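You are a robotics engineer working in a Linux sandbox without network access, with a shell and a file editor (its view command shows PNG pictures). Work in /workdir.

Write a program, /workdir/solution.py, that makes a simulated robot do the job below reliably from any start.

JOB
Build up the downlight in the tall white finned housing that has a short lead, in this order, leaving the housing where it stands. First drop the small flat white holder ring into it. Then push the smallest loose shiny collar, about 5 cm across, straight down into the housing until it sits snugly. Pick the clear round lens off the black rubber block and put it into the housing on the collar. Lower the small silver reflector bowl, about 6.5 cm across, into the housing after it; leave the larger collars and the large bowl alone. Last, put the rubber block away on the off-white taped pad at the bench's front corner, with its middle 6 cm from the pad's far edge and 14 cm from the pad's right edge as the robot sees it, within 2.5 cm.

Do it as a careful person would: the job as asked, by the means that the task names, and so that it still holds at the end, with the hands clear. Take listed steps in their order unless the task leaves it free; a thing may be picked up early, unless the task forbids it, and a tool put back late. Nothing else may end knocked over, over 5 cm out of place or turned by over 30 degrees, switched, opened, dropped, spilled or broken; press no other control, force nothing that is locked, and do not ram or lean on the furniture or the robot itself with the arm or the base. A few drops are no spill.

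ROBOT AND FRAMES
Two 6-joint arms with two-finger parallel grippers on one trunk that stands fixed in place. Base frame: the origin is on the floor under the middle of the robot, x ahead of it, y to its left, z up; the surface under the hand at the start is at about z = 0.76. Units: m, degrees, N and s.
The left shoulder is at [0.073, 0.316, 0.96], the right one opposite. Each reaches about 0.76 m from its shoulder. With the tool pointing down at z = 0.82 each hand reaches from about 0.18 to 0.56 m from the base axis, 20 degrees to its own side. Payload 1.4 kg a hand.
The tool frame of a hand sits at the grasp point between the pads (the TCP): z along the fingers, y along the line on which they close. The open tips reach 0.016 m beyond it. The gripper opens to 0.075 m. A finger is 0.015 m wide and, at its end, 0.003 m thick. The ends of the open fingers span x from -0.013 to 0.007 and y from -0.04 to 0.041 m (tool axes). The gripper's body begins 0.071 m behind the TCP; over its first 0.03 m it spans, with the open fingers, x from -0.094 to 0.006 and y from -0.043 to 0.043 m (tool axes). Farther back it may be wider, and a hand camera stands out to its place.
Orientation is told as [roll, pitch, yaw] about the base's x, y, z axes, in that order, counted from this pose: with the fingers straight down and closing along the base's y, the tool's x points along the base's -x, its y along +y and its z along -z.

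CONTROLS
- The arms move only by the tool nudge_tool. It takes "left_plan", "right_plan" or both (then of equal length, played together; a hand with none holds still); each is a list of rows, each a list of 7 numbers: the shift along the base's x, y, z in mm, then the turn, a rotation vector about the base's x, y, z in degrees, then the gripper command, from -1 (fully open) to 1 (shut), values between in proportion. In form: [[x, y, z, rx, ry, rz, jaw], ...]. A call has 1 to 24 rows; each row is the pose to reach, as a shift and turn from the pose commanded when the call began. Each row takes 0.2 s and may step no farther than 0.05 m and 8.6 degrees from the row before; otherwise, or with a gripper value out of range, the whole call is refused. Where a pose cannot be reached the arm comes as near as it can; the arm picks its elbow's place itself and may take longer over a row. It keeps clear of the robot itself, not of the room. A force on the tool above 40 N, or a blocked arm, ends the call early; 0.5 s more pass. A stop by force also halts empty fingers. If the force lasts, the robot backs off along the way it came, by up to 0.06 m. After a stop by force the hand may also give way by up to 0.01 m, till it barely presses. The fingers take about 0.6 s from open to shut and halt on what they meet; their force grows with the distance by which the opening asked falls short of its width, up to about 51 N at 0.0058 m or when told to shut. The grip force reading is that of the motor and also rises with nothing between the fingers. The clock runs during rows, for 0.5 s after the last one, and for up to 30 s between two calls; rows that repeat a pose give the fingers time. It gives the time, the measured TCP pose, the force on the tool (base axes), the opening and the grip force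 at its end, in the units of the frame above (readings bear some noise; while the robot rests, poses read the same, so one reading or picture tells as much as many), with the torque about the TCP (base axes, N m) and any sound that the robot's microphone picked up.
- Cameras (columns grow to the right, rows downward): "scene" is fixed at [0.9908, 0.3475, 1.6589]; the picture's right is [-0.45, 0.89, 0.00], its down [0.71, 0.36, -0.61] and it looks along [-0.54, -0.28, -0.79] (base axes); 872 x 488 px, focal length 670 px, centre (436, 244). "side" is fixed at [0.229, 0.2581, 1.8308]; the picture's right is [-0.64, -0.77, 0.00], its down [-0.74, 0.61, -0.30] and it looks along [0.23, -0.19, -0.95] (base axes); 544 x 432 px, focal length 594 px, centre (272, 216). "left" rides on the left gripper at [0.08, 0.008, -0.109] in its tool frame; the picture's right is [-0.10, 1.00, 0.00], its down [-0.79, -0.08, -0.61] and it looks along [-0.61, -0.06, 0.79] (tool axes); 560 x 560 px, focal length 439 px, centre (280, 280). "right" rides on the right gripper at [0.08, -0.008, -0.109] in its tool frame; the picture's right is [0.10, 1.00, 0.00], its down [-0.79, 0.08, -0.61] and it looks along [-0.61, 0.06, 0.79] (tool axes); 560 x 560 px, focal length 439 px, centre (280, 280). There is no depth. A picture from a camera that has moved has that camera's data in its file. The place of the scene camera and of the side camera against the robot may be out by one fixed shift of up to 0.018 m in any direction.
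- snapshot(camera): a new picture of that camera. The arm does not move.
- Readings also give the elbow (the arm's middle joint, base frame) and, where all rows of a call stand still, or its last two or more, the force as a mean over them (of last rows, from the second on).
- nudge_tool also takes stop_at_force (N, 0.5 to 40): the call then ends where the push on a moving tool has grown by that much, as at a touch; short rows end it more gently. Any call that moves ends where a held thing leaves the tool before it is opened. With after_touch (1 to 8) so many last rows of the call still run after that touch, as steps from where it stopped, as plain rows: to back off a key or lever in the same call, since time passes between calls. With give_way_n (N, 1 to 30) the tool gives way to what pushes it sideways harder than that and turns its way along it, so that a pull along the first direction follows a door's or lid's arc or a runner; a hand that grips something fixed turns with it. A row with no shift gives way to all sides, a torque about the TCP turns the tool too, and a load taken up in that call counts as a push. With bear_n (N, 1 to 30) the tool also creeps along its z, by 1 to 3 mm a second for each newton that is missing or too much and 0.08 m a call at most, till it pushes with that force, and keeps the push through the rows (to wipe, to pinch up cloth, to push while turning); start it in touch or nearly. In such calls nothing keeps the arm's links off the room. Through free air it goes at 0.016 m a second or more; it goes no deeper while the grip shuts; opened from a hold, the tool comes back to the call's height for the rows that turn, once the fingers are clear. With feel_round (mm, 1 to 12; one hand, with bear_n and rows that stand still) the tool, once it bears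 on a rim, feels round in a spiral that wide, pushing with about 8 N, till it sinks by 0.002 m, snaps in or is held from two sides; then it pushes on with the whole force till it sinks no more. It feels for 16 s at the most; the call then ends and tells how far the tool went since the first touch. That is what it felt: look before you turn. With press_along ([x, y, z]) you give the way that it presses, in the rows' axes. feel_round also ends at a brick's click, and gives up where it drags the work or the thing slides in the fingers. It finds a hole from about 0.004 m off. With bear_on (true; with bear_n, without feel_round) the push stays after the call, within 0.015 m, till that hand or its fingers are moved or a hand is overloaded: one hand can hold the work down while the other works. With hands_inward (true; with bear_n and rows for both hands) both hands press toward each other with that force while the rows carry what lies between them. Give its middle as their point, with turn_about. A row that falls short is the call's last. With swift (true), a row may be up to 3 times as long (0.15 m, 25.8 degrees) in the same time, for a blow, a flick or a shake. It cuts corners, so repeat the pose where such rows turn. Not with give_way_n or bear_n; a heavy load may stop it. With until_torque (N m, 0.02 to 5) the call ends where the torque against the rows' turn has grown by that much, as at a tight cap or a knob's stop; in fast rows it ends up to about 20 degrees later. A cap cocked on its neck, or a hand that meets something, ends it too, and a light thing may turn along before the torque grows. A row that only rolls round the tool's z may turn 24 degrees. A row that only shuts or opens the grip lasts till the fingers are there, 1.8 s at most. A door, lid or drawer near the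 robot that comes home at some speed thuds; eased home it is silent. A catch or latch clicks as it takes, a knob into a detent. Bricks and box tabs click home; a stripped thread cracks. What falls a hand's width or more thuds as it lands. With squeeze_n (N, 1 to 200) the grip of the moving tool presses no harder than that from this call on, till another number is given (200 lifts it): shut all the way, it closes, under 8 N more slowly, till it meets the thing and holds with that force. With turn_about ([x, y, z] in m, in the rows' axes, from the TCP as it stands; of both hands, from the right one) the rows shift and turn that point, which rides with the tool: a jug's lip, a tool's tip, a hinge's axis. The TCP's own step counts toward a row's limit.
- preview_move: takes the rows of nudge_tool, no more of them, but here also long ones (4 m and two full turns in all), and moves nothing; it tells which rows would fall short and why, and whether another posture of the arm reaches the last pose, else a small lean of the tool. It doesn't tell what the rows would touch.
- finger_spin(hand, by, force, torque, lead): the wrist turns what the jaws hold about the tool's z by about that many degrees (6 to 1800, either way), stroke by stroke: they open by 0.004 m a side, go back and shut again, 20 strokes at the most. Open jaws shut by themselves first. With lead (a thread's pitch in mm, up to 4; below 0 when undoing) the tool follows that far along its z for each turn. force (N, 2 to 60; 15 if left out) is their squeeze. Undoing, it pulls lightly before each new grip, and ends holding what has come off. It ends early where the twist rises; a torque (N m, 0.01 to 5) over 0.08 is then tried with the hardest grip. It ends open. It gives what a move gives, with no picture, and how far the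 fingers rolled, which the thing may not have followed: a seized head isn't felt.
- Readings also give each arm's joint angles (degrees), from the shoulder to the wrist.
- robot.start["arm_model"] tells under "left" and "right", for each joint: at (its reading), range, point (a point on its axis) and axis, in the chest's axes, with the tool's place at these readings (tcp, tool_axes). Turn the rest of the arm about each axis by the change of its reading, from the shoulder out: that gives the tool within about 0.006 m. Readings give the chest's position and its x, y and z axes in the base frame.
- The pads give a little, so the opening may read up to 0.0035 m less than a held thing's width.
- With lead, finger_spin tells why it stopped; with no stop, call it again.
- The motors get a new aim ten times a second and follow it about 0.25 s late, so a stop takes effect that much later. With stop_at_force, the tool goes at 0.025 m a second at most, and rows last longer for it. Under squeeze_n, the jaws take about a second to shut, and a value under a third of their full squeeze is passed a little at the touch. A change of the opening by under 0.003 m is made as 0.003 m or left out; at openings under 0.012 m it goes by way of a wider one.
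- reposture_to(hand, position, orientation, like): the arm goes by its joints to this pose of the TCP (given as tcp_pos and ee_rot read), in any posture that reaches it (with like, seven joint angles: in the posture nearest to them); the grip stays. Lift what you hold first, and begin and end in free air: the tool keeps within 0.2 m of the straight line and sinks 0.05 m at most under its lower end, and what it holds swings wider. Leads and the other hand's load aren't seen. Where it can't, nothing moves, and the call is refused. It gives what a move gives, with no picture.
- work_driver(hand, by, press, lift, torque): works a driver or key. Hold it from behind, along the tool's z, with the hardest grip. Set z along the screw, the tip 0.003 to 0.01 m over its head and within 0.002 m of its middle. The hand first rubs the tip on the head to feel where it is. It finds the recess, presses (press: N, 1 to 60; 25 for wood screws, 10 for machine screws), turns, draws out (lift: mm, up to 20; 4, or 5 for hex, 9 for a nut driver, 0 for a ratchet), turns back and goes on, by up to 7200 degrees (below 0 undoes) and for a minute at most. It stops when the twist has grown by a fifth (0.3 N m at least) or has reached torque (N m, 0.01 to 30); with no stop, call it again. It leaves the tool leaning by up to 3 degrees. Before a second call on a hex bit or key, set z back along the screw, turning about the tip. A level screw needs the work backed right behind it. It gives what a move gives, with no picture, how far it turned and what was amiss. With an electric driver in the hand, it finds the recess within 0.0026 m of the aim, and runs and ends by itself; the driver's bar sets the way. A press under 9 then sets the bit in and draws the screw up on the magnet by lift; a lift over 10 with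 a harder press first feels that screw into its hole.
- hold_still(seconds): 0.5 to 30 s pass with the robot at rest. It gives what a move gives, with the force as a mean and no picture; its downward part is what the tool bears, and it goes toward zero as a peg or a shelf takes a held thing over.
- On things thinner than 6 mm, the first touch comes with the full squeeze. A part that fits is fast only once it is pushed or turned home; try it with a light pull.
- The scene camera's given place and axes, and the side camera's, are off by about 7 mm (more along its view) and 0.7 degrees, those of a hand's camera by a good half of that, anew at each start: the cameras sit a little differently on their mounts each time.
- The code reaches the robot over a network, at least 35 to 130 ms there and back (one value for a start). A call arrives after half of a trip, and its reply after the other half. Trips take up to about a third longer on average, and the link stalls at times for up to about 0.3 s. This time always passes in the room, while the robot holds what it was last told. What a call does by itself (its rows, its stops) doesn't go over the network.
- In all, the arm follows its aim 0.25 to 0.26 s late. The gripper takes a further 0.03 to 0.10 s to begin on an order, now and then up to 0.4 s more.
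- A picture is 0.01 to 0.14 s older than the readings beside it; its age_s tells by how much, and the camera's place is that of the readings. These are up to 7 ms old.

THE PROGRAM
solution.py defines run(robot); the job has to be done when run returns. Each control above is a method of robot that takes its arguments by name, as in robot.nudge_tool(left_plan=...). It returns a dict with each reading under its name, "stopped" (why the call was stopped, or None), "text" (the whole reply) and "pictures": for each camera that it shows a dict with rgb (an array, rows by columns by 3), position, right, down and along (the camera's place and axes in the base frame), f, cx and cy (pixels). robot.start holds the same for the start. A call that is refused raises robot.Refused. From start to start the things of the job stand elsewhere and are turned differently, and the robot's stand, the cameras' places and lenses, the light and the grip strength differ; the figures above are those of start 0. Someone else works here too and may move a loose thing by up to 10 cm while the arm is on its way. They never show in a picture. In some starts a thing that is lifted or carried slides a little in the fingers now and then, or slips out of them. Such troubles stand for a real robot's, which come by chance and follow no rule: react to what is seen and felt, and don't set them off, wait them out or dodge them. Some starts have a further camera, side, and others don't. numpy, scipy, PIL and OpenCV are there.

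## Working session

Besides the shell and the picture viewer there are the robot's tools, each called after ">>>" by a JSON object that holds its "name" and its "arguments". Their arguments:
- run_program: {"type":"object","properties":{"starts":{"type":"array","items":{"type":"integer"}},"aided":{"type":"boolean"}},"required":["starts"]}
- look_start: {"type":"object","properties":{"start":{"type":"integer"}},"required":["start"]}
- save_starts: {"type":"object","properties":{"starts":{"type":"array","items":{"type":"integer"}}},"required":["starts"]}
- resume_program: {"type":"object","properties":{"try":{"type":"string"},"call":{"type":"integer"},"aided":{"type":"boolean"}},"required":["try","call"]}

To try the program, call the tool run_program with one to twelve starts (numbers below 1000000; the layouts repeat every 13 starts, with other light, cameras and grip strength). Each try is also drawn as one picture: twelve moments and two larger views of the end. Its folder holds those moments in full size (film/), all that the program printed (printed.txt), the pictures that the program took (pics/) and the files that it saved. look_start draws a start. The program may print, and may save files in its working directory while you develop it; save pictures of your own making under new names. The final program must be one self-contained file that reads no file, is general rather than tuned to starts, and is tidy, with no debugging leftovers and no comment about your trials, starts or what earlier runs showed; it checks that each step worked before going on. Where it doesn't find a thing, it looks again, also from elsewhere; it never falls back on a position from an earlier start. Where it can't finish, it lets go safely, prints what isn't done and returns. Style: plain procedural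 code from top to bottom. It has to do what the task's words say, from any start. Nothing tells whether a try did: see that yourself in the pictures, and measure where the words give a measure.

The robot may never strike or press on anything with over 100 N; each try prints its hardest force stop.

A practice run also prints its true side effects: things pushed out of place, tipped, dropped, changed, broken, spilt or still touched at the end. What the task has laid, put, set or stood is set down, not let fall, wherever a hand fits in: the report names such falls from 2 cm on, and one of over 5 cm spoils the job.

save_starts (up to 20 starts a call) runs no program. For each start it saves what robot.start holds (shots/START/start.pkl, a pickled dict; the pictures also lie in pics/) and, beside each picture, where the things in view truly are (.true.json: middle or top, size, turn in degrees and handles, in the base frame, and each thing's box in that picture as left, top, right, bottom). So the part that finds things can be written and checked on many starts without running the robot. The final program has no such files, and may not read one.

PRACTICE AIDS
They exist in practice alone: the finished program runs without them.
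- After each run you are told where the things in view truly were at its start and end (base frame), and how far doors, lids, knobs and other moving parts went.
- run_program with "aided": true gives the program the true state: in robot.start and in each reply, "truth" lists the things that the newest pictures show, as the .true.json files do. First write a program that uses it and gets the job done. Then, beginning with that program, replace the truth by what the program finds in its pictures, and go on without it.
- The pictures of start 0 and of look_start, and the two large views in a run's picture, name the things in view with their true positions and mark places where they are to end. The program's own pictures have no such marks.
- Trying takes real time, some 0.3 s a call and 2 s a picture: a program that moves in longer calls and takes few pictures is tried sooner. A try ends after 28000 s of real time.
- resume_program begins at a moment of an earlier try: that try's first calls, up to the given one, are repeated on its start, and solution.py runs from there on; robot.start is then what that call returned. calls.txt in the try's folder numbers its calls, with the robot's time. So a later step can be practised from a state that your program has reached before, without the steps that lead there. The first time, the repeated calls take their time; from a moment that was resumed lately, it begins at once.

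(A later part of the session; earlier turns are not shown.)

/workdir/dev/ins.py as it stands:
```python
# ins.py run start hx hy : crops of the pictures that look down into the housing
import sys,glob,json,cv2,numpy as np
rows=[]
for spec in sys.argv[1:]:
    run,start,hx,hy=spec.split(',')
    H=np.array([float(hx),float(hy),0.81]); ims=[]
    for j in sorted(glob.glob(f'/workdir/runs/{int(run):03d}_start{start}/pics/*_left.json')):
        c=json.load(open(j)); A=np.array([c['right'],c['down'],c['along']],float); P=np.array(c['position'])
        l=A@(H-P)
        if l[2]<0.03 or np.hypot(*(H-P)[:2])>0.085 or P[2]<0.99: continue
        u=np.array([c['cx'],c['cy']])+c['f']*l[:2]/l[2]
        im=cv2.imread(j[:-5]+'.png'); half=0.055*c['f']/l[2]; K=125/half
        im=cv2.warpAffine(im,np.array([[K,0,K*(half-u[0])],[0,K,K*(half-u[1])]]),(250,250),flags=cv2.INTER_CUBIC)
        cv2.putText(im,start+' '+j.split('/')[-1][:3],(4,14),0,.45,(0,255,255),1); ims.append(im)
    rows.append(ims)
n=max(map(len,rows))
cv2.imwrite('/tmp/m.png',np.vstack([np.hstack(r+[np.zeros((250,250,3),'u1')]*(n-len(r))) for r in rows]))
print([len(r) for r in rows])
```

>>> {"name": "run_program", "arguments": {"starts": [1056,1057,1058,1059,1060,1061,1062,1063,1064,1065,1066,1067]}}

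```text
start 1056: the program ran to its end; ended at 229 s after 273 calls; force stops 0; side effects: none; picture: runs/113_start1056/film.png
truly, at the start (base frame, m): holder ring middle [0.587, 0.343, 0.762], turned 147.0 degrees; downlight housing middle [0.467, 0.103, 0.794], turned -89.0 degrees; reflector collar middle [0.36, 0.04, 0.774], turned -90.0 degrees; first housing mouth top [0.467, 0.103, 0.775], turned -81.0 degrees; lens middle [0.34, 0.14, 0.785], turned -90.0 degrees; reflector middle [0.38, 0.24, 0.776], turned -90.0 degrees; rubber block middle [0.34, 0.14, 0.772], turned -90.0 degrees; taped work pad top [0.334, -0.182, 0.762], turned -90.0 degrees; right torque collar middle [0.325, -0.305, 0.971], turned to 60.0 degrees (shut 0.0, open 200.0); electric screwdriver middle [0.326, -0.305, 1.085], turned -60.0 degrees; right driver bit middle [0.325, -0.305, 0.917], turned to -0.0 degrees (shut 0.0, open 360.0); right start lever middle [0.338, -0.326, 1.057], turned to -0.0 degrees (shut 0.0, open 4.0); tissue paper middle [0.264, -0.215, 0.762], its own corners [[0.224, -0.196, 0.762], [0.245, -0.255, 0.762], [0.303, -0.233, 0.762], [0.282, -0.175, 0.762]], 100% lying open; tissue paper middle [0.31, 0.356, 0.762], its own corners [[0.301, 0.353, 0.764], [0.306, 0.347, 0.76], [0.319, 0.359, 0.76], [0.313, 0.365, 0.76]], 100% lying open; lead connector middle [0.382, 0.12, 0.763], turned -119.0 degrees; downlight lead middle [0.417, 0.104, 0.764]
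truly, at the end (base frame, m): downlight housing middle [0.465, 0.1, 0.794], turned -85.0 degrees; reflector collar middle [0.465, 0.098, 0.79], turned -114.0 degrees; first housing mouth top [0.465, 0.1, 0.775], turned -77.0 degrees; reflector middle [0.465, 0.1, 0.812], turned -111.0 degrees; rubber block middle [0.403, -0.201, 0.774], turned -149.0 degrees; taped work pad top [0.334, -0.182, 0.762], turned -90.0 degrees; electric screwdriver middle [0.326, -0.305, 1.085], turned -60.0 degrees; right start lever middle [0.338, -0.326, 1.057], turned to -0.0 degrees (shut 0.0, open 4.0); right torque collar middle [0.325, -0.305, 0.971], turned to 60.0 degrees (shut 0.0, open 200.0); right driver bit middle [0.325, -0.305, 0.917], turned to -0.0 degrees (shut 0.0, open 360.0); tissue paper middle [0.264, -0.215, 0.762], its own corners [[0.224, -0.196, 0.762], [0.245, -0.255, 0.762], [0.303, -0.233, 0.762], [0.282, -0.175, 0.762]], 100% lying open; tissue paper middle [0.31, 0.356, 0.762], its own corners [[0.301, 0.353, 0.764], [0.306, 0.347, 0.76], [0.319, 0.359, 0.76], [0.313, 0.365, 0.76]], 100% lying open; small downlight housing middle [0.491, -0.169, 0.783], turned -90.0 degrees; tape roll middle [0.449, -0.368, 0.786], turned -90.0 degrees; lead connector middle [0.381, 0.118, 0.763], turned -124.0 degrees
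truly, parts that move: right torque collar turns from 0 (shut) to 200 (open) degrees: 60 at the start, 60 to 60 on the way, 60 at the end; right driver bit turns from 0 (shut) to 360 (open) degrees: -0 at the start, -0 to -0 on the way, -0 at the end; right start lever turns from 0 (shut) to 4 (open) degrees: -0 at the start, -0 to -0 on the way, -0 at the end
reflector: the reflector is not to be seen under the hand
done

start 1057: the program ran to its end; ended at 239 s after 265 calls; force stops 0; side effects: none; picture: runs/113_start1057/film.png
truly, at the start (base frame, m): holder ring middle [0.552, 0.354, 0.762], turned -3.0 degrees; downlight housing middle [0.626, 0.158, 0.794], turned -125.0 degrees; reflector collar middle [0.41, 0.04, 0.774], turned -90.0 degrees; first housing mouth top [0.626, 0.158, 0.775], turned -117.0 degrees; reflector middle [0.43, 0.24, 0.776], turned -90.0 degrees; rubber block middle [0.39, 0.14, 0.772], turned -90.0 degrees; taped work pad top [0.384, -0.182, 0.762], turned -90.0 degrees; right driver bit middle [0.375, -0.305, 0.917], turned to -0.0 degrees (shut 0.0, open 360.0); right torque collar middle [0.375, -0.305, 0.971], turned to 60.0 degrees (shut 0.0, open 200.0); tape roll middle [0.499, -0.368, 0.786], turned -90.0 degrees; right start lever middle [0.388, -0.326, 1.057], turned to -0.0 degrees (shut 0.0, open 4.0); LED test bulb middle [0.417, -0.501, 0.69], turned 0.0 degrees; electric screwdriver middle [0.376, -0.305, 1.085], turned -60.0 degrees; tissue paper middle [0.314, -0.215, 0.762], its own corners [[0.274, -0.196, 0.762], [0.295, -0.255, 0.762], [0.353, -0.233, 0.762], [0.332, -0.175, 0.762]], 100% lying open; rail light plug middle [0.554, -0.511, 0.701], turned 180.0 degrees; small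 downlight housing middle [0.541, -0.169, 0.783], turned -90.0 degrees
truly, at the end (base frame, m): holder ring middle [0.63, 0.158, 0.778], turned -26.0 degrees; downlight housing middle [0.627, 0.158, 0.794], turned -125.0 degrees; reflector collar middle [0.63, 0.158, 0.79], turned -106.0 degrees; first housing mouth top [0.627, 0.158, 0.775], turned -117.0 degrees; lens middle [0.63, 0.159, 0.805], turned -107.0 degrees; reflector middle [0.628, 0.158, 0.812], turned -93.0 degrees; rubber block middle [0.459, -0.197, 0.774], turned -144.0 degrees; taped work pad top [0.384, -0.182, 0.762], turned -90.0 degrees; right driver bit middle [0.375, -0.305, 0.917], turned to -0.0 degrees (shut 0.0, open 360.0); right torque collar middle [0.375, -0.305, 0.971], turned to 60.0 degrees (shut 0.0, open 200.0); tape roll middle [0.499, -0.368, 0.786], turned -90.0 degrees; right start lever middle [0.388, -0.326, 1.057], turned to -0.0 degrees (shut 0.0, open 4.0); LED test bulb middle [0.417, -0.501, 0.69], turned 0.0 degrees; tissue paper middle [0.314, -0.215, 0.762], its own corners [[0.274, -0.196, 0.762], [0.295, -0.255, 0.762], [0.353, -0.233, 0.762], [0.332, -0.175, 0.762]], 100% lying open; electric screwdriver middle [0.376, -0.305, 1.085], turned -60.0 degrees; rail light plug middle [0.554, -0.511, 0.701], turned 180.0 degrees
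truly, parts that move: right driver bit turns from 0 (shut) to 360 (open) degrees: -0 at the start, -0 to -0 on the way, -0 at the end; right torque collar turns from 0 (shut) to 200 (open) degrees: 60 at the start, 60 to 60 on the way, 60 at the end; right start lever turns from 0 (shut) to 4 (open) degrees: -0 at the start, -0 to -0 on the way, -0 at the end
ring: stopped (left hand): the held thing left the tool; the commanded pose is now the measured one
done

start 1058: the program ran to its end; ended at 201 s after 239 calls; force stops 0; side effects: none; picture: runs/113_start1058/film.png
truly, at the start (base frame, m): holder ring middle [0.516, 0.435, 0.762], turned -82.0 degrees; downlight housing middle [0.598, 0.131, 0.794], turned -64.0 degrees; reflector collar middle [0.41, 0.09, 0.774], turned -90.0 degrees; first housing mouth top [0.598, 0.131, 0.775], turned -56.0 degrees; lens middle [0.39, 0.19, 0.785], turned -90.0 degrees; reflector middle [0.43, 0.29, 0.776], turned -90.0 degrees; rubber block middle [0.39, 0.19, 0.772], turned -90.0 degrees; taped work pad top [0.384, -0.132, 0.762], turned -90.0 degrees; right driver bit middle [0.375, -0.255, 0.917], turned to -0.0 degrees (shut 0.0, open 360.0); right torque collar middle [0.375, -0.255, 0.971], turned to 60.0 degrees (shut 0.0, open 200.0); tape roll middle [0.499, -0.318, 0.786], turned -90.0 degrees; LED test bulb middle [0.417, -0.451, 0.69], turned 0.0 degrees; right start lever middle [0.388, -0.276, 1.057], turned to -0.0 degrees (shut 0.0, open 4.0); rail light plug middle [0.554, -0.461, 0.701], turned 180.0 degrees; electric screwdriver middle [0.376, -0.255, 1.085], turned -60.0 degrees; tissue paper middle [0.314, -0.165, 0.762], its own corners [[0.274, -0.146, 0.762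], [0.295, -0.205, 0.762], [0.353, -0.183, 0.762], [0.332, -0.125, 0.762]], 100% lying open
truly, at the end (base frame, m): downlight housing middle [0.598, 0.131, 0.794], turned -64.0 degrees; reflector collar middle [0.598, 0.132, 0.79], turned -104.0 degrees; first housing mouth top [0.598, 0.131, 0.775], turned -56.0 degrees; lens middle [0.598, 0.13, 0.805], turned -106.0 degrees; reflector middle [0.599, 0.131, 0.812], turned -106.0 degrees; rubber block middle [0.455, -0.148, 0.774], turned -137.0 degrees; taped work pad top [0.384, -0.132, 0.762], turned -90.0 degrees; right driver bit middle [0.375, -0.255, 0.917], turned to -0.0 degrees (shut 0.0, open 360.0); right torque collar middle [0.375, -0.255, 0.971], turned to 60.0 degrees (shut 0.0, open 200.0); tape roll middle [0.499, -0.318, 0.786], turned -90.0 degrees; LED test bulb middle [0.417, -0.451, 0.69], turned 0.0 degrees; right start lever middle [0.388, -0.276, 1.057], turned to -0.0 degrees (shut 0.0, open 4.0); rail light plug middle [0.554, -0.461, 0.701], turned 180.0 degrees; electric screwdriver middle [0.376, -0.255, 1.085], turned -60.0 degrees; tissue paper middle [0.314, -0.165, 0.762], its own corners [[0.274, -0.146, 0.762], [0.295, -0.205, 0.762], [0.353, -0.183, 0.762], [0.332, -0.125, 0.762]], 100% lying open; right direction switch middle [0.354, -0.268, 1.143], slid to -0.0 (shut 0.0, open 0.01)
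truly, parts that move: right driver bit turns from 0 (shut) to 360 (open) degrees: -0 at the start, -0 to -0 on the way, -0 at the end; right torque collar turns from 0 (shut) to 200 (open) degrees: 60 at the start, 60 to 60 on the way, 60 at the end; right start lever turns from 0 (shut) to 4 (open) degrees: -0 at the start, -0 to -0 on the way, -0 at the end; right direction switch slides from 0 (shut) to 10 (open) mm: -0 at the start, -0 to -0 on the way, -0 at the end
done

start 1059: the program ran to its end; ended at 258 s after 301 calls; force stops 0; side effects: none; picture: runs/113_start1059/film.png
truly, at the start (base frame, m): holder ring middle [0.515, 0.127, 0.762], turned 3.0 degrees; downlight housing middle [0.593, 0.011, 0.794], turned -10.0 degrees; reflector collar middle [0.41, -0.06, 0.774], turned -90.0 degrees; first housing mouth top [0.593, 0.011, 0.775], turned -2.0 degrees; lens middle [0.39, 0.04, 0.785], turned -90.0 degrees; reflector middle [0.43, 0.14, 0.776], turned -90.0 degrees; rubber block middle [0.39, 0.04, 0.772], turned -90.0 degrees; taped work pad top [0.384, -0.282, 0.762], turned -90.0 degrees; large reflector collar middle [0.418, 0.602, 0.78], turned -22.0 degrees; right torque collar middle [0.375, -0.405, 0.971], turned to 60.0 degrees (shut 0.0, open 200.0); tissue paper middle [0.36, 0.256, 0.762], its own corners [[0.351, 0.253, 0.764], [0.356, 0.247, 0.76], [0.369, 0.258, 0.76], [0.363, 0.265, 0.76]], 100% lying open; tissue paper middle [0.313, -0.315, 0.762], its own corners [[0.274, -0.296, 0.762], [0.295, -0.355, 0.762], [0.353, -0.333, 0.762], [0.332, -0.275, 0.762]], 100% lying open; electric screwdriver middle [0.376, -0.405, 1.085], turned -60.0 degrees; right driver bit middle [0.374, -0.405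, 0.917], turned to -0.0 degrees (shut 0.0, open 360.0); right start lever middle [0.388, -0.426, 1.057], turned to -0.0 degrees (shut 0.0, open 4.0); large reflector collar middle [0.562, 0.483, 0.78], turned -28.0 degrees
truly, at the end (base frame, m): holder ring middle [0.592, 0.01, 0.778], turned 26.0 degrees; downlight housing middle [0.593, 0.011, 0.794], turned -10.0 degrees; reflector collar middle [0.592, 0.01, 0.79], turned -121.0 degrees; first housing mouth top [0.593, 0.011, 0.775], turned -2.0 degrees; lens middle [0.592, 0.011, 0.805], turned -122.0 degrees; reflector middle [0.593, 0.011, 0.812], turned -104.0 degrees; rubber block middle [0.455, -0.302, 0.774], turned -90.0 degrees; taped work pad top [0.384, -0.282, 0.762], turned -90.0 degrees; electric screwdriver middle [0.376, -0.405, 1.085], turned -60.0 degrees; right torque collar middle [0.375, -0.405, 0.971], turned to 60.0 degrees (shut 0.0, open 200.0); right start lever middle [0.388, -0.426, 1.057], turned to -0.0 degrees (shut 0.0, open 4.0); right driver bit middle [0.374, -0.405, 0.917], turned to -0.0 degrees (shut 0.0, open 360.0); tissue paper middle [0.36, 0.256, 0.762], its own corners [[0.351, 0.253, 0.764], [0.356, 0.247, 0.76], [0.369, 0.258, 0.76], [0.363, 0.265, 0.76]], 100% lying open; tissue paper middle [0.313, -0.315, 0.762], its own corners [[0.274, -0.296, 0.762], [0.295, -0.355, 0.762], [0.353, -0.333, 0.762], [0.332, -0.275, 0.762]], 100% lying open; large reflector collar middle [0.418, 0.602, 0.78], turned -22.0 degrees
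truly, parts that move: right torque collar turns from 0 (shut) to 200 (open) degrees: 60 at the start, 60 to 60 on the way, 60 at the end; right driver bit turns from 0 (shut) to 360 (open) degrees: -0 at the start, -0 to -0 on the way, -0 at the end; right start lever turns from 0 (shut) to 4 (open) degrees: -0 at the start, -0 to -0 on the way, -0 at the end; first housing left screw turns from 1800 (shut) to 0 (open) degrees: -0 at the start, -0 to -0 on the way, -0 at the end
ring: the fingers missed the ring
reflector: the reflector is not to be seen under the hand
done

start 1060: the program ran to its end; ended at 224 s after 238 calls; force stops 0; side effects: none; picture: runs/113_start1060/film.png
truly, at the start (base frame, m): holder ring middle [0.6, 0.202, 0.762], turned -92.0 degrees; downlight housing middle [0.597, 0.033, 0.794], turned 115.0 degrees; reflector collar middle [0.41, -0.01, 0.774], turned -90.0 degrees; first housing mouth top [0.597, 0.033, 0.775], turned 123.0 degrees; lens middle [0.39, 0.09, 0.785], turned -90.0 degrees; reflector middle [0.43, 0.19, 0.776], turned -90.0 degrees; rubber block middle [0.39, 0.09, 0.772], turned -90.0 degrees; taped work pad top [0.384, -0.232, 0.762], turned -90.0 degrees; right torque collar middle [0.375, -0.355, 0.971], turned to 60.0 degrees (shut 0.0, open 200.0); electric screwdriver middle [0.376, -0.355, 1.085], turned -60.0 degrees; right driver bit middle [0.375, -0.355, 0.917], turned to -0.0 degrees (shut 0.0, open 360.0); right start lever middle [0.388, -0.376, 1.057], turned to -0.0 degrees (shut 0.0, open 4.0); tissue paper middle [0.314, -0.265, 0.762], its own corners [[0.274, -0.246, 0.762], [0.295, -0.305, 0.762], [0.353, -0.283, 0.762], [0.332, -0.225, 0.762]], 100%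 lying open; tissue paper middle [0.36, 0.306, 0.762], its own corners [[0.351, 0.303, 0.764], [0.356, 0.297, 0.76], [0.369, 0.309, 0.76], [0.363, 0.315, 0.76]], 100% lying open; large reflector collar middle [0.418, 0.652, 0.78], turned -22.0 degrees; small downlight housing middle [0.541, -0.219, 0.783], turned -90.0 degrees
truly, at the end (base frame, m): holder ring middle [0.593, 0.033, 0.778], turned -88.0 degrees; downlight housing middle [0.597, 0.033, 0.794], turned 115.0 degrees; reflector collar middle [0.593, 0.035, 0.79], turned -111.0 degrees; first housing mouth top [0.597, 0.033, 0.775], turned 123.0 degrees; lens middle [0.594, 0.035, 0.805], turned -114.0 degrees; reflector middle [0.597, 0.033, 0.812], turned -95.0 degrees; rubber block middle [0.444, -0.235, 0.774], turned -82.0 degrees; taped work pad top [0.384, -0.232, 0.762], turned -90.0 degrees; electric screwdriver middle [0.376, -0.355, 1.085], turned -60.0 degrees; right start lever middle [0.388, -0.376, 1.057], turned to -0.0 degrees (shut 0.0, open 4.0); right torque collar middle [0.375, -0.355, 0.971], turned to 60.0 degrees (shut 0.0, open 200.0); right driver bit middle [0.375, -0.355, 0.917], turned to -0.0 degrees (shut 0.0, open 360.0); tissue paper middle [0.314, -0.265, 0.762], its own corners [[0.274, -0.246, 0.762], [0.295, -0.305, 0.762], [0.353, -0.283, 0.762], [0.332, -0.225, 0.762]], 100% lying open; tissue paper middle [0.36, 0.306, 0.762], its own corners [[0.351, 0.303, 0.764], [0.356, 0.297, 0.76], [0.369, 0.309, 0.76], [0.363, 0.315, 0.76]], 100% lying open
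truly, parts that move: right torque collar turns from 0 (shut) to 200 (open) degrees: 60 at the start, 60 to 60 on the way, 60 at the end; right driver bit turns from 0 (shut) to 360 (open) degrees: -0 at the start, -0 to -0 on the way, -0 at the end; right start lever turns from 0 (shut) to 4 (open) degrees: -0 at the start, -0 to -0 on the way, -0 at the end; first housing right screw turns from 1800 (shut) to 0 (open) degrees: -0 at the start, -0 to -0 on the way, -0 at the end
done

start 1061: the program ran to its end; ended at 204 s after 236 calls; force stops 0; side effects: none; picture: runs/113_start1061/film.png
truly, at the start (base frame, m): holder ring middle [0.593, 0.202, 0.762], turned 20.0 degrees; downlight housing middle [0.572, 0.058, 0.794], turned 121.0 degrees; reflector collar middle [0.41, -0.01, 0.774], turned -90.0 degrees; first housing mouth top [0.572, 0.058, 0.775], turned 129.0 degrees; lens middle [0.39, 0.09, 0.785], turned -90.0 degrees; reflector middle [0.43, 0.19, 0.776], turned -90.0 degrees; rubber block middle [0.39, 0.09, 0.772], turned -90.0 degrees; taped work pad top [0.384, -0.232, 0.762], turned -90.0 degrees; right torque collar middle [0.375, -0.355, 0.971], turned to 60.0 degrees (shut 0.0, open 200.0); electric screwdriver middle [0.376, -0.355, 1.085], turned -60.0 degrees; right driver bit middle [0.374, -0.355, 0.917], turned to -0.0 degrees (shut 0.0, open 360.0); tissue paper middle [0.314, -0.265, 0.762], its own corners [[0.274, -0.246, 0.762], [0.295, -0.305, 0.762], [0.353, -0.283, 0.762], [0.332, -0.225, 0.762]], 100% lying open; tissue paper middle [0.36, 0.306, 0.762], its own corners [[0.351, 0.303, 0.764], [0.356, 0.297, 0.76], [0.369, 0.308, 0.76], [0.363, 0.315, 0.76]], 100% lying open; right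 start lever middle [0.388, -0.376, 1.057], turned to -0.0 degrees (shut 0.0, open 4.0); large reflector collar middle [0.418, 0.652, 0.78], turned -22.0 degrees; small downlight housing middle [0.541, -0.219, 0.783], turned -90.0 degrees
truly, at the end (base frame, m): holder ring middle [0.571, 0.059, 0.778], turned 4.0 degrees; downlight housing middle [0.571, 0.058, 0.794], turned 121.0 degrees; reflector collar middle [0.573, 0.06, 0.79], turned -116.0 degrees; first housing mouth top [0.571, 0.058, 0.775], turned 129.0 degrees; lens middle [0.573, 0.059, 0.805], turned -117.0 degrees; reflector middle [0.571, 0.058, 0.812], turned -98.0 degrees; rubber block middle [0.445, -0.241, 0.774], turned -82.0 degrees; taped work pad top [0.384, -0.232, 0.762], turned -90.0 degrees; electric screwdriver middle [0.376, -0.355, 1.085], turned -60.0 degrees; right torque collar middle [0.375, -0.355, 0.971], turned to 60.0 degrees (shut 0.0, open 200.0); right start lever middle [0.388, -0.376, 1.057], turned to -0.0 degrees (shut 0.0, open 4.0); right driver bit middle [0.374, -0.355, 0.917], turned to -0.0 degrees (shut 0.0, open 360.0); tissue paper middle [0.314, -0.265, 0.762], its own corners [[0.274, -0.246, 0.762], [0.295, -0.305, 0.762], [0.353, -0.283, 0.762], [0.332, -0.225, 0.762]], 100% lying open; tissue paper middle [0.36, 0.306, 0.762], its own corners [[0.351, 0.303, 0.764], [0.356, 0.297, 0.76], [0.369, 0.308, 0.76], [0.363, 0.315, 0.76]], 100% lying open
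truly, parts that move: right torque collar turns from 0 (shut) to 200 (open) degrees: 60 at the start, 60 to 60 on the way, 60 at the end; right driver bit turns from 0 (shut) to 360 (open) degrees: -0 at the start, -0 to -0 on the way, -0 at the end; right start lever turns from 0 (shut) to 4 (open) degrees: -0 at the start, -0 to -0 on the way, -0 at the end
done

start 1062: the program ran to its end; ended at 252 s after 263 calls; force stops 0; side effects: none; picture: runs/113_start1062/film.png
truly, at the start (base frame, m): holder ring middle [0.62, 0.364, 0.762], turned 21.0 degrees; downlight housing middle [0.62, 0.203, 0.794], turned -34.0 degrees; reflector collar middle [0.41, 0.09, 0.774], turned -90.0 degrees; first housing mouth top [0.62, 0.203, 0.775], turned -26.0 degrees; lens middle [0.39, 0.19, 0.785], turned -90.0 degrees; reflector middle [0.43, 0.29, 0.776], turned -90.0 degrees; rubber block middle [0.39, 0.19, 0.772], turned -90.0 degrees; taped work pad top [0.384, -0.132, 0.762], turned -90.0 degrees; right driver bit middle [0.375, -0.255, 0.917], turned to -0.0 degrees (shut 0.0, open 360.0); right torque collar middle [0.375, -0.255, 0.971], turned to 60.0 degrees (shut 0.0, open 200.0); tape roll middle [0.499, -0.318, 0.786], turned -90.0 degrees; LED test bulb middle [0.417, -0.451, 0.69], turned 0.0 degrees; right start lever middle [0.388, -0.276, 1.057], turned to -0.0 degrees (shut 0.0, open 4.0); rail light plug middle [0.554, -0.461, 0.701], turned 180.0 degrees; electric screwdriver middle [0.376, -0.255, 1.085], turned -60.0 degrees; tissue paper middle [0.314, -0.165, 0.762], its own corners [[0.274, -0.146, 0.762], [0.295, -0.205, 0.762], [0.353, -0.183, 0.762], [0.332, -0.125, 0.762]], 100% lying open
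truly, at the end (base frame, m): holder ring middle [0.616, 0.205, 0.778], turned -1.0 degrees; downlight housing middle [0.62, 0.203, 0.794], turned -33.0 degrees; reflector collar middle [0.614, 0.203, 0.79], turned -98.0 degrees; first housing mouth top [0.62, 0.203, 0.775], turned -25.0 degrees; lens middle [0.617, 0.204, 0.805], turned -98.0 degrees; reflector middle [0.62, 0.203, 0.812], turned -99.0 degrees; rubber block middle [0.459, -0.148, 0.774], turned -138.0 degrees; taped work pad top [0.384, -0.132, 0.762], turned -90.0 degrees; right driver bit middle [0.375, -0.255, 0.917], turned to -0.0 degrees (shut 0.0, open 360.0); right torque collar middle [0.375, -0.255, 0.971], turned to 60.0 degrees (shut 0.0, open 200.0); tape roll middle [0.499, -0.318, 0.786], turned -90.0 degrees; LED test bulb middle [0.417, -0.451, 0.69], turned 0.0 degrees; right start lever middle [0.388, -0.276, 1.057], turned to -0.0 degrees (shut 0.0, open 4.0); rail light plug middle [0.554, -0.461, 0.701], turned 180.0 degrees; electric screwdriver middle [0.376, -0.255, 1.085], turned -60.0 degrees; tissue paper middle [0.314, -0.165, 0.762], its own corners [[0.274, -0.146, 0.762], [0.295, -0.205, 0.762], [0.353, -0.183, 0.762], [0.332, -0.125, 0.762]], 100% lying open
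truly, parts that move: right driver bit turns from 0 (shut) to 360 (open) degrees: -0 at the start, -0 to -0 on the way, -0 at the end; right torque collar turns from 0 (shut) to 200 (open) degrees: 60 at the start, 60 to 60 on the way, 60 at the end; right start lever turns from 0 (shut) to 4 (open) degrees: -0 at the start, -0 to -0 on the way, -0 at the end
block: the block is not to be seen under the hand
done

start 1063: the program ran to its end; ended at 326 s after 359 calls; force stops 0; side effects: none; picture: runs/113_start1063/film.png
truly, at the start (base frame, m): holder ring middle [0.58, 0.275, 0.762], turned 167.0 degrees; downlight housing middle [0.516, 0.05, 0.794], turned 4.0 degrees; reflector collar middle [0.41, -0.01, 0.774], turned -90.0 degrees; first housing mouth top [0.516, 0.05, 0.775], turned 12.0 degrees; lens middle [0.39, 0.09, 0.785], turned -90.0 degrees; reflector middle [0.43, 0.19, 0.776], turned -90.0 degrees; rubber block middle [0.39, 0.09, 0.772], turned -90.0 degrees; taped work pad top [0.384, -0.232, 0.762], turned -90.0 degrees; right torque collar middle [0.375, -0.355, 0.971], turned to 60.0 degrees (shut 0.0, open 200.0); electric screwdriver middle [0.376, -0.355, 1.085], turned -60.0 degrees; right driver bit middle [0.374, -0.355, 0.917], turned to -0.0 degrees (shut 0.0, open 360.0); tissue paper middle [0.314, -0.265, 0.762], its own corners [[0.274, -0.246, 0.762], [0.295, -0.305, 0.762], [0.353, -0.283, 0.762], [0.332, -0.225, 0.762]], 100% lying open; right start lever middle [0.388, -0.376, 1.057], turned to -0.0 degrees (shut 0.0, open 4.0); tissue paper middle [0.36, 0.306, 0.762], its own corners [[0.351, 0.303, 0.764], [0.356, 0.297, 0.76], [0.369, 0.308, 0.76], [0.363, 0.315, 0.76]], 100% lying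 open; large reflector collar middle [0.418, 0.652, 0.78], turned -22.0 degrees; lead connector middle [0.502, -0.036, 0.763], turned -27.0 degrees
truly, at the end (base frame, m): holder ring middle [0.516, 0.05, 0.778], turned 145.0 degrees; downlight housing middle [0.516, 0.05, 0.794], turned 4.0 degrees; reflector collar middle [0.516, 0.049, 0.79], turned -119.0 degrees; first housing mouth top [0.516, 0.05, 0.775], turned 12.0 degrees; lens middle [0.518, 0.048, 0.805], turned -117.0 degrees; reflector middle [0.517, 0.05, 0.812], turned -102.0 degrees; rubber block middle [0.453, -0.252, 0.774], turned -85.0 degrees; taped work pad top [0.384, -0.232, 0.762], turned -90.0 degrees; electric screwdriver middle [0.376, -0.355, 1.085], turned -60.0 degrees; right start lever middle [0.388, -0.376, 1.057], turned to -0.0 degrees (shut 0.0, open 4.0); right torque collar middle [0.375, -0.355, 0.971], turned to 60.0 degrees (shut 0.0, open 200.0); right driver bit middle [0.374, -0.355, 0.917], turned to -0.0 degrees (shut 0.0, open 360.0); tissue paper middle [0.314, -0.265, 0.762], its own corners [[0.274, -0.246, 0.762], [0.295, -0.305, 0.762], [0.353, -0.283, 0.762], [0.332, -0.225, 0.762]], 100% lying open; tissue paper middle [0.36, 0.306, 0.762], its own corners [[0.351, 0.303, 0.764], [0.356, 0.297, 0.76], [0.369, 0.308, 0.76], [0.363, 0.315, 0.76]], 100% lying open
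truly, parts that move: right torque collar turns from 0 (shut) to 200 (open) degrees: 60 at the start, 60 to 60 on the way, 60 at the end; right driver bit turns from 0 (shut) to 360 (open) degrees: -0 at the start, -0 to -0 on the way, -0 at the end; right start lever turns from 0 (shut) to 4 (open) degrees: -0 at the start, -0 to -0 on the way, -0 at the end; first housing left screw turns from 1800 (shut) to 0 (open) degrees: -0 at the start, -0 to -0 on the way, -0 at the end
ring: the ring is not to be seen under the hand
ring: stopped (left hand): the held thing left the tool; the commanded pose is now the measured one
ring: stopped (left hand): the held thing left the tool; the commanded pose is now the measured one
ring: stopped (left hand): the held thing left the tool; the commanded pose is now the measured one
ring: stopped (left hand): the held thing left the tool; the commanded pose is now the measured one
done

start 1064: the program ran to its end; ended at 212 s after 253 calls; force stops 0; side effects: none; picture: runs/113_start1064/film.png
truly, at the start (base frame, m): holder ring middle [0.493, 0.3, 0.762], turned -178.0 degrees; downlight housing middle [0.543, 0.145, 0.794], turned 35.0 degrees; reflector collar middle [0.36, 0.04, 0.774], turned -90.0 degrees; first housing mouth top [0.543, 0.145, 0.775], turned 43.0 degrees; lens middle [0.34, 0.14, 0.785], turned -90.0 degrees; reflector middle [0.38, 0.24, 0.776], turned -90.0 degrees; rubber block middle [0.34, 0.14, 0.772], turned -90.0 degrees; taped work pad top [0.334, -0.182, 0.762], turned -90.0 degrees; right torque collar middle [0.325, -0.305, 0.971], turned to 60.0 degrees (shut 0.0, open 200.0); electric screwdriver middle [0.326, -0.305, 1.085], turned -60.0 degrees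; tissue paper middle [0.31, 0.356, 0.762], its own corners [[0.301, 0.353, 0.764], [0.306, 0.347, 0.76], [0.319, 0.358, 0.76], [0.313, 0.365, 0.76]], 100% lying open; right driver bit middle [0.324, -0.305, 0.917], turned to -0.0 degrees (shut 0.0, open 360.0); right start lever middle [0.338, -0.326, 1.057], turned to -0.0 degrees (shut 0.0, open 4.0); tissue paper middle [0.264, -0.215, 0.762], its own corners [[0.224, -0.196, 0.762], [0.245, -0.255, 0.762], [0.303, -0.233, 0.762], [0.282, -0.175, 0.762]], 100% lying open; small downlight housing middle [0.491, -0.169, 0.783], turned -90.0 degrees; screw middle [0.528, -0.087, 0.762], turned -64.0 degrees
truly, at the end (base frame, m): holder ring middle [0.542, 0.147, 0.778], turned -173.0 degrees; downlight housing middle [0.543, 0.145, 0.794], turned 35.0 degrees; reflector collar middle [0.542, 0.148, 0.79], turned -109.0 degrees; first housing mouth top [0.543, 0.145, 0.775], turned 43.0 degrees; lens middle [0.544, 0.149, 0.805], turned -105.0 degrees; reflector middle [0.543, 0.145, 0.811], turned -97.0 degrees; rubber block middle [0.408, -0.185, 0.774], turned -144.0 degrees; taped work pad top [0.334, -0.182, 0.762], turned -90.0 degrees; electric screwdriver middle [0.326, -0.305, 1.085], turned -60.0 degrees; right start lever middle [0.338, -0.326, 1.057], turned to -0.0 degrees (shut 0.0, open 4.0); right torque collar middle [0.325, -0.305, 0.971], turned to 60.0 degrees (shut 0.0, open 200.0); right driver bit middle [0.324, -0.305, 0.917], turned to -0.0 degrees (shut 0.0, open 360.0); tissue paper middle [0.31, 0.356, 0.762], its own corners [[0.301, 0.353, 0.764], [0.306, 0.347, 0.76], [0.319, 0.358, 0.76], [0.313, 0.365, 0.76]], 100% lying open; tissue paper middle [0.264, -0.215, 0.762], its own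 corners [[0.224, -0.196, 0.762], [0.245, -0.255, 0.762], [0.303, -0.233, 0.762], [0.282, -0.175, 0.762]], 100% lying open; small downlight housing middle [0.491, -0.169, 0.783], turned -90.0 degrees
truly, parts that move: right torque collar turns from 0 (shut) to 200 (open) degrees: 60 at the start, 60 to 60 on the way, 60 at the end; right driver bit turns from 0 (shut) to 360 (open) degrees: -0 at the start, -0 to -0 on the way, -0 at the end; right start lever turns from 0 (shut) to 4 (open) degrees: -0 at the start, -0 to -0 on the way, -0 at the end
ring: the ring is not to be seen under the hand
done

start 1065: the program ran to its end; ended at 409 s after 420 calls; force stops 0; side effects: none; picture: runs/113_start1065/film.png
truly, at the start (base frame, m): holder ring middle [0.437, 0.376, 0.762], turned 149.0 degrees; downlight housing middle [0.575, 0.148, 0.794], turned 71.0 degrees; reflector collar middle [0.41, 0.09, 0.774], turned -90.0 degrees; first housing mouth top [0.575, 0.148, 0.775], turned 79.0 degrees; lens middle [0.39, 0.19, 0.785], turned -90.0 degrees; reflector middle [0.43, 0.29, 0.776], turned -90.0 degrees; rubber block middle [0.39, 0.19, 0.772], turned -90.0 degrees; taped work pad top [0.384, -0.132, 0.762], turned -90.0 degrees; right driver bit middle [0.375, -0.255, 0.917], turned to -0.0 degrees (shut 0.0, open 360.0); right torque collar middle [0.375, -0.255, 0.971], turned to 60.0 degrees (shut 0.0, open 200.0); tape roll middle [0.499, -0.318, 0.786], turned -90.0 degrees; LED test bulb middle [0.417, -0.451, 0.69], turned 0.0 degrees; right start lever middle [0.388, -0.276, 1.057], turned to -0.0 degrees (shut 0.0, open 4.0); rail light plug middle [0.554, -0.461, 0.701], turned 180.0 degrees; electric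 screwdriver middle [0.376, -0.255, 1.085], turned -60.0 degrees; tissue paper middle [0.314, -0.165, 0.762], its own corners [[0.274, -0.146, 0.762], [0.295, -0.205, 0.762], [0.353, -0.183, 0.762], [0.332, -0.125, 0.762]], 100% lying open
truly, at the end (base frame, m): holder ring middle [0.572, 0.149, 0.778], turned 100.0 degrees; downlight housing middle [0.574, 0.148, 0.794], turned 71.0 degrees; reflector collar middle [0.571, 0.151, 0.79], turned -104.0 degrees; first housing mouth top [0.574, 0.148, 0.775], turned 79.0 degrees; lens middle [0.572, 0.152, 0.805], turned -103.0 degrees; reflector middle [0.574, 0.148, 0.811], turned -114.0 degrees; rubber block middle [0.448, -0.141, 0.774], turned -136.0 degrees; taped work pad top [0.384, -0.132, 0.762], turned -90.0 degrees; right driver bit middle [0.375, -0.255, 0.917], turned to -0.0 degrees (shut 0.0, open 360.0); right torque collar middle [0.375, -0.255, 0.971], turned to 60.0 degrees (shut 0.0, open 200.0); tape roll middle [0.499, -0.318, 0.786], turned -90.0 degrees; LED test bulb middle [0.417, -0.451, 0.69], turned 0.0 degrees; right start lever middle [0.388, -0.276, 1.057], turned to -0.0 degrees (shut 0.0, open 4.0); rail light plug middle [0.554, -0.461, 0.701], turned 180.0 degrees; electric screwdriver middle [0.376, -0.255, 1.085], turned -60.0 degrees; tissue paper middle [0.314, -0.165, 0.762], its own corners [[0.274, -0.146, 0.762], [0.295, -0.205, 0.762], [0.353, -0.183, 0.762], [0.332, -0.125, 0.762]], 100% lying open
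truly, parts that move: right driver bit turns from 0 (shut) to 360 (open) degrees: -0 at the start, -0 to -0 on the way, -0 at the end; right torque collar turns from 0 (shut) to 200 (open) degrees: 60 at the start, 60 to 60 on the way, 60 at the end; right start lever turns from 0 (shut) to 4 (open) degrees: -0 at the start, -0 to -0 on the way, -0 at the end; test lamp switch turns from -11 (shut) to 11 (open) degrees: -11 at the start, -11 to -11 on the way, -11 at the end
ring: stopped (left hand): the held thing left the tool; the commanded pose is now the measured one
ring: the fingers missed the ring
ring: the fingers missed the ring
ring: the fingers missed the ring
ring: the fingers missed the ring
ring: the fingers missed the ring
done

start 1066: the program ran to its end; ended at 212 s after 234 calls; force stops 0; side effects: none; picture: runs/113_start1066/film.png
truly, at the start (base frame, m): holder ring middle [0.568, 0.358, 0.762], turned 149.0 degrees; downlight housing middle [0.655, 0.204, 0.794], turned -23.0 degrees; reflector collar middle [0.46, 0.14, 0.774], turned -90.0 degrees; first housing mouth top [0.655, 0.204, 0.775], turned -15.0 degrees; lens middle [0.44, 0.24, 0.785], turned -90.0 degrees; reflector middle [0.48, 0.34, 0.776], turned -90.0 degrees; rubber block middle [0.44, 0.24, 0.772], turned -90.0 degrees; taped work pad top [0.434, -0.082, 0.762], turned -90.0 degrees; right driver bit middle [0.425, -0.205, 0.917], turned to -0.0 degrees (shut 0.0, open 360.0); right torque collar middle [0.425, -0.205, 0.971], turned to 60.0 degrees (shut 0.0, open 200.0); tape roll middle [0.549, -0.268, 0.786], turned -90.0 degrees; right start lever middle [0.438, -0.226, 1.057], turned to -0.0 degrees (shut 0.0, open 4.0);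 tissue paper middle [0.364, -0.115, 0.762], its own corners [[0.324, -0.096, 0.762], [0.345, -0.155, 0.762], [0.403, -0.133, 0.762], [0.382, -0.075, 0.762]], 100% lying open; LED test bulb middle [0.467, -0.401, 0.69], turned 0.0 degrees; electric screwdriver middle [0.426, -0.205, 1.085], turned -60.0 degrees; rail light plug middle [0.604, -0.411, 0.701], turned 180.0 degrees
truly, at the end (base frame, m): holder ring middle [0.65, 0.206, 0.778], turned 149.0 degrees; downlight housing middle [0.654, 0.204, 0.794], turned -24.0 degrees; reflector collar middle [0.651, 0.206, 0.79], turned -100.0 degrees; first housing mouth top [0.654, 0.204, 0.775], turned -16.0 degrees; lens middle [0.652, 0.206, 0.805], turned -99.0 degrees; reflector middle [0.655, 0.204, 0.812], turned -106.0 degrees; rubber block middle [0.509, -0.098, 0.774], turned -132.0 degrees; taped work pad top [0.434, -0.082, 0.762], turned -90.0 degrees; right driver bit middle [0.425, -0.205, 0.917], turned to -0.0 degrees (shut 0.0, open 360.0); right torque collar middle [0.425, -0.205, 0.971], turned to 60.0 degrees (shut 0.0, open 200.0); tape roll middle [0.549, -0.268, 0.786], turned -90.0 degrees; right start lever middle [0.438, -0.226, 1.057], turned to -0.0 degrees (shut 0.0, open 4.0); tissue paper middle [0.364, -0.115, 0.762], its own corners [[0.324, -0.096, 0.762], [0.345, -0.155, 0.762], [0.403, -0.133, 0.762], [0.382, -0.075, 0.762]], 100% lying open; LED test bulb middle [0.467, -0.401, 0.69], turned 0.0 degrees; electric screwdriver middle [0.426, -0.205, 1.085], turned -60.0 degrees; rail light plug middle [0.604, -0.411, 0.701], turned 180.0 degrees
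truly, parts that move: right driver bit turns from 0 (shut) to 360 (open) degrees: -0 at the start, -0 to -0 on the way, -0 at the end; right torque collar turns from 0 (shut) to 200 (open) degrees: 60 at the start, 60 to 60 on the way, 60 at the end; right start lever turns from 0 (shut) to 4 (open) degrees: -0 at the start, -0 to -0 on the way, -0 at the end; first housing left screw turns from 1800 (shut) to 0 (open) degrees: -0 at the start, -0 to -0 on the way, -0 at the end
done

start 1067: the program ran to its end; ended at 298 s after 324 calls; force stops 0; side effects: none; picture: runs/113_start1067/film.png
truly, at the start (base frame, m): holder ring middle [0.569, 0.35, 0.762], turned 107.0 degrees; downlight housing middle [0.547, 0.088, 0.794], turned -76.0 degrees; reflector collar middle [0.36, 0.04, 0.774], turned -90.0 degrees; first housing mouth top [0.547, 0.088, 0.775], turned -68.0 degrees; lens middle [0.34, 0.14, 0.785], turned -90.0 degrees; reflector middle [0.38, 0.24, 0.776], turned -90.0 degrees; rubber block middle [0.34, 0.14, 0.772], turned -90.0 degrees; taped work pad top [0.334, -0.182, 0.762], turned -90.0 degrees; right torque collar middle [0.325, -0.305, 0.971], turned to 60.0 degrees (shut 0.0, open 200.0); electric screwdriver middle [0.326, -0.305, 1.085], turned -60.0 degrees; right driver bit middle [0.324, -0.305, 0.917], turned to -0.0 degrees (shut 0.0, open 360.0); right start lever middle [0.338, -0.326, 1.057], turned to -0.0 degrees (shut 0.0, open 4.0); tissue paper middle [0.264, -0.215, 0.762], its own corners [[0.224, -0.196, 0.762], [0.245, -0.255, 0.762], [0.303, -0.233, 0.762], [0.282, -0.175, 0.762]], 100% lying open; tissue paper middle [0.31, 0.356, 0.762], its own corners [[0.301, 0.353, 0.764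], [0.306, 0.347, 0.76], [0.319, 0.358, 0.76], [0.313, 0.365, 0.76]], 100% lying open; small downlight housing middle [0.491, -0.169, 0.783], turned -90.0 degrees; large reflector collar middle [0.368, 0.702, 0.78], turned -22.0 degrees
truly, at the end (base frame, m): holder ring middle [0.547, 0.089, 0.778], turned 75.0 degrees; downlight housing middle [0.547, 0.088, 0.794], turned -75.0 degrees; reflector collar middle [0.546, 0.089, 0.79], turned -116.0 degrees; first housing mouth top [0.547, 0.088, 0.775], turned -67.0 degrees; lens middle [0.546, 0.089, 0.805], turned -114.0 degrees; reflector middle [0.547, 0.089, 0.812], turned -102.0 degrees; rubber block middle [0.405, -0.199, 0.774], turned -146.0 degrees; taped work pad top [0.334, -0.182, 0.762], turned -90.0 degrees; electric screwdriver middle [0.326, -0.305, 1.085], turned -60.0 degrees; right start lever middle [0.338, -0.326, 1.057], turned to -0.0 degrees (shut 0.0, open 4.0); right torque collar middle [0.325, -0.305, 0.971], turned to 60.0 degrees (shut 0.0, open 200.0); right driver bit middle [0.324, -0.305, 0.917], turned to -0.0 degrees (shut 0.0, open 360.0); tissue paper middle [0.264, -0.215, 0.762], its own corners [[0.224, -0.196, 0.762], [0.245, -0.255, 0.762], [0.303, -0.233, 0.762], [0.282, -0.175, 0.762]], 100% lying open; tissue paper middle [0.31, 0.356, 0.762], its own corners [[0.301, 0.353, 0.764], [0.306, 0.347, 0.76], [0.319, 0.358, 0.76], [0.313, 0.365, 0.76]], 100% lying open; small downlight housing middle [0.491, -0.169, 0.783], turned -90.0 degrees; tape roll middle [0.449, -0.369, 0.786], turned -90.0 degrees
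truly, parts that move: right torque collar turns from 0 (shut) to 200 (open) degrees: 60 at the start, 60 to 60 on the way, 60 at the end; right driver bit turns from 0 (shut) to 360 (open) degrees: -0 at the start, -0 to -0 on the way, -0 at the end; right start lever turns from 0 (shut) to 4 (open) degrees: -0 at the start, -0 to -0 on the way, -0 at the end
ring: stopped (left hand): the held thing left the tool; the commanded pose is now the measured one
ring: stopped (left hand): the held thing left the tool; the commanded pose is now the measured one
done
```

```bash
cd /workdir; python3 dev/ins.py 113,1056,0.466,0.102 113,1058,0.598,0.131
```

```text
[6, 5]
```

View /tmp/m.png

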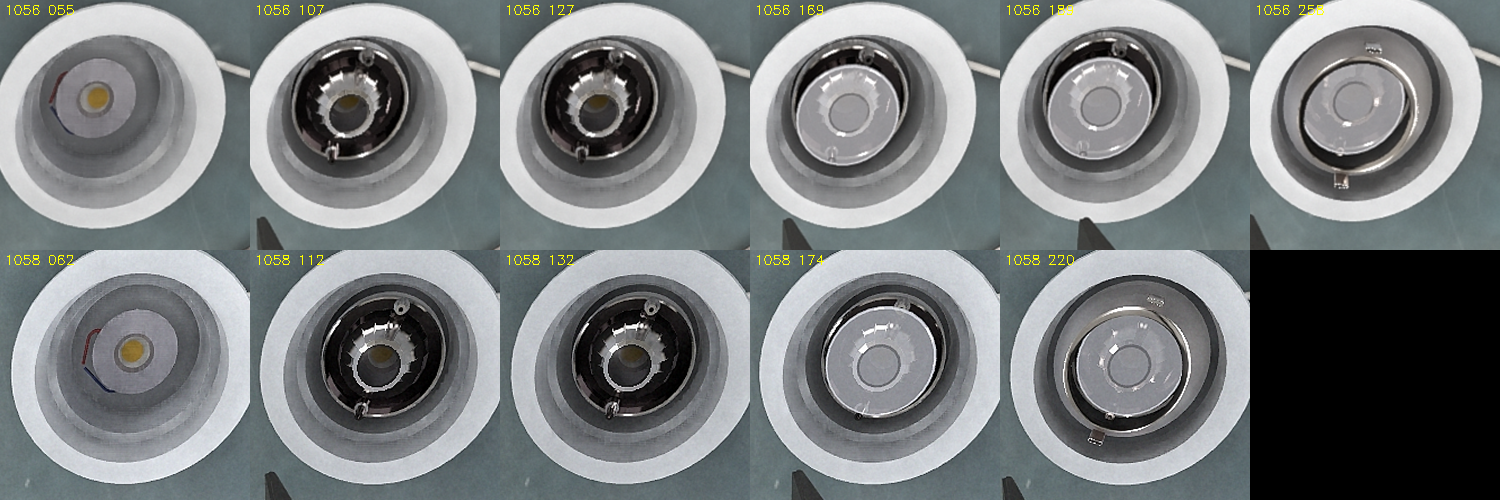

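```bash
cd /workdir; sed -n 1,240p runs/113_start1065/calls.txt | cut -c1-150 | awk 'NR>25' | grep -n "" | sed -n 1,5p; grep -c "" runs/113_start1065/calls.txt; ls runs/113_start1065/pics | grep png | tr '\n' ' '
```

```text
1:26 22.8 s reposture_to
2:27 24.6 s nudge_tool
3:28 25.8 s reposture_to
4:29 27.0 s reposture_to
5:30 28.2 s reposture_to
420
000_left.png 000_right.png 000_scene.png 000_side.png 001_scene.png 002_side.png 005_left.png 006_left.png 007_scene.png 008_side.png 009_scene.png 010_side.png 013_left.png 019_left.png 021_left.png 035_left.png 036_scene.png 037_side.png 040_left.png 046_left.png 048_left.png 061_left.png 062_scene.png 063_side.png 066_left.png 072_left.png 076_left.png 088_left.png 089_scene.png 090_side.png 093_left.png 099_left.png 101_left.png 115_left.png 116_scene.png 117_side.png 120_left.png 126_left.png 128_left.png 144_left.png 145_scene.png 146_side.png 151_left.png 156_scene.png 157_side.png 158_left.png 160_left.png 166_left.png 168_left.png 179_left.png 180_scene.png 181_side.png 186_left.png 190_scene.png 191_side.png 192_left.png 194_left.png 198_left.png 202_left.png 206_left.png 213_left.png 216_left.png 218_left.png 221_left.png 223_left.png 231_left.png 232_scene.png 233_side.png 237_left.png 241_left.png 246_left.png 249_left.png 255_left.png 261_left.png 263_left.png 266_left.png 269_left.png 271_left.png 273_left.png 275_left.png 278_left.png 280_left.png 285_left.png 290_left.png 292_left.png 304_left.png 305_scene.png 306_side.png 309_left.png 311_left.png 314_left.png 316_left.png 320_left.png 327_left.png 329_left.png 332_left.png 334_left.png 336_left.png 347_left.png 348_scene.png 349_side.png 353_left.png 359_left.png 363_scene.png 364_side.png 365_left.png 368_left.png 372_left.png 376_left.png 383_left.png 389_left.png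 391_left.png 393_left.png 395_left.png 413_left.png 416_scene.png 417_side.png 418_scene.png 419_side.png 422_left.png 426_left.png 428_left.png 432_left.png 441_left.png 454_scene.png 455_side.png 
```

```bash
cd /workdir; python3 - <<'E'
import cv2,numpy as np
d='runs/113_start1065/pics/'
ns=['019','021','040','046','048','066','072','076','093','099','101','120','126','128','151','158','160','166','168','186','192','194','198','202']
ims=[]
for n in ns:
    im=cv2.resize(cv2.imread(d+n+'_left.png'),(300,300),interpolation=cv2.INTER_AREA); cv2.putText(im,n,(4,16),0,.6,(0,255,255),2); ims.append(im)
cv2.imwrite('/tmp/m.png',np.vstack([np.hstack(ims[i:i+6]) for i in range(0,24,6)]))
E
```

```text
(no output)
```

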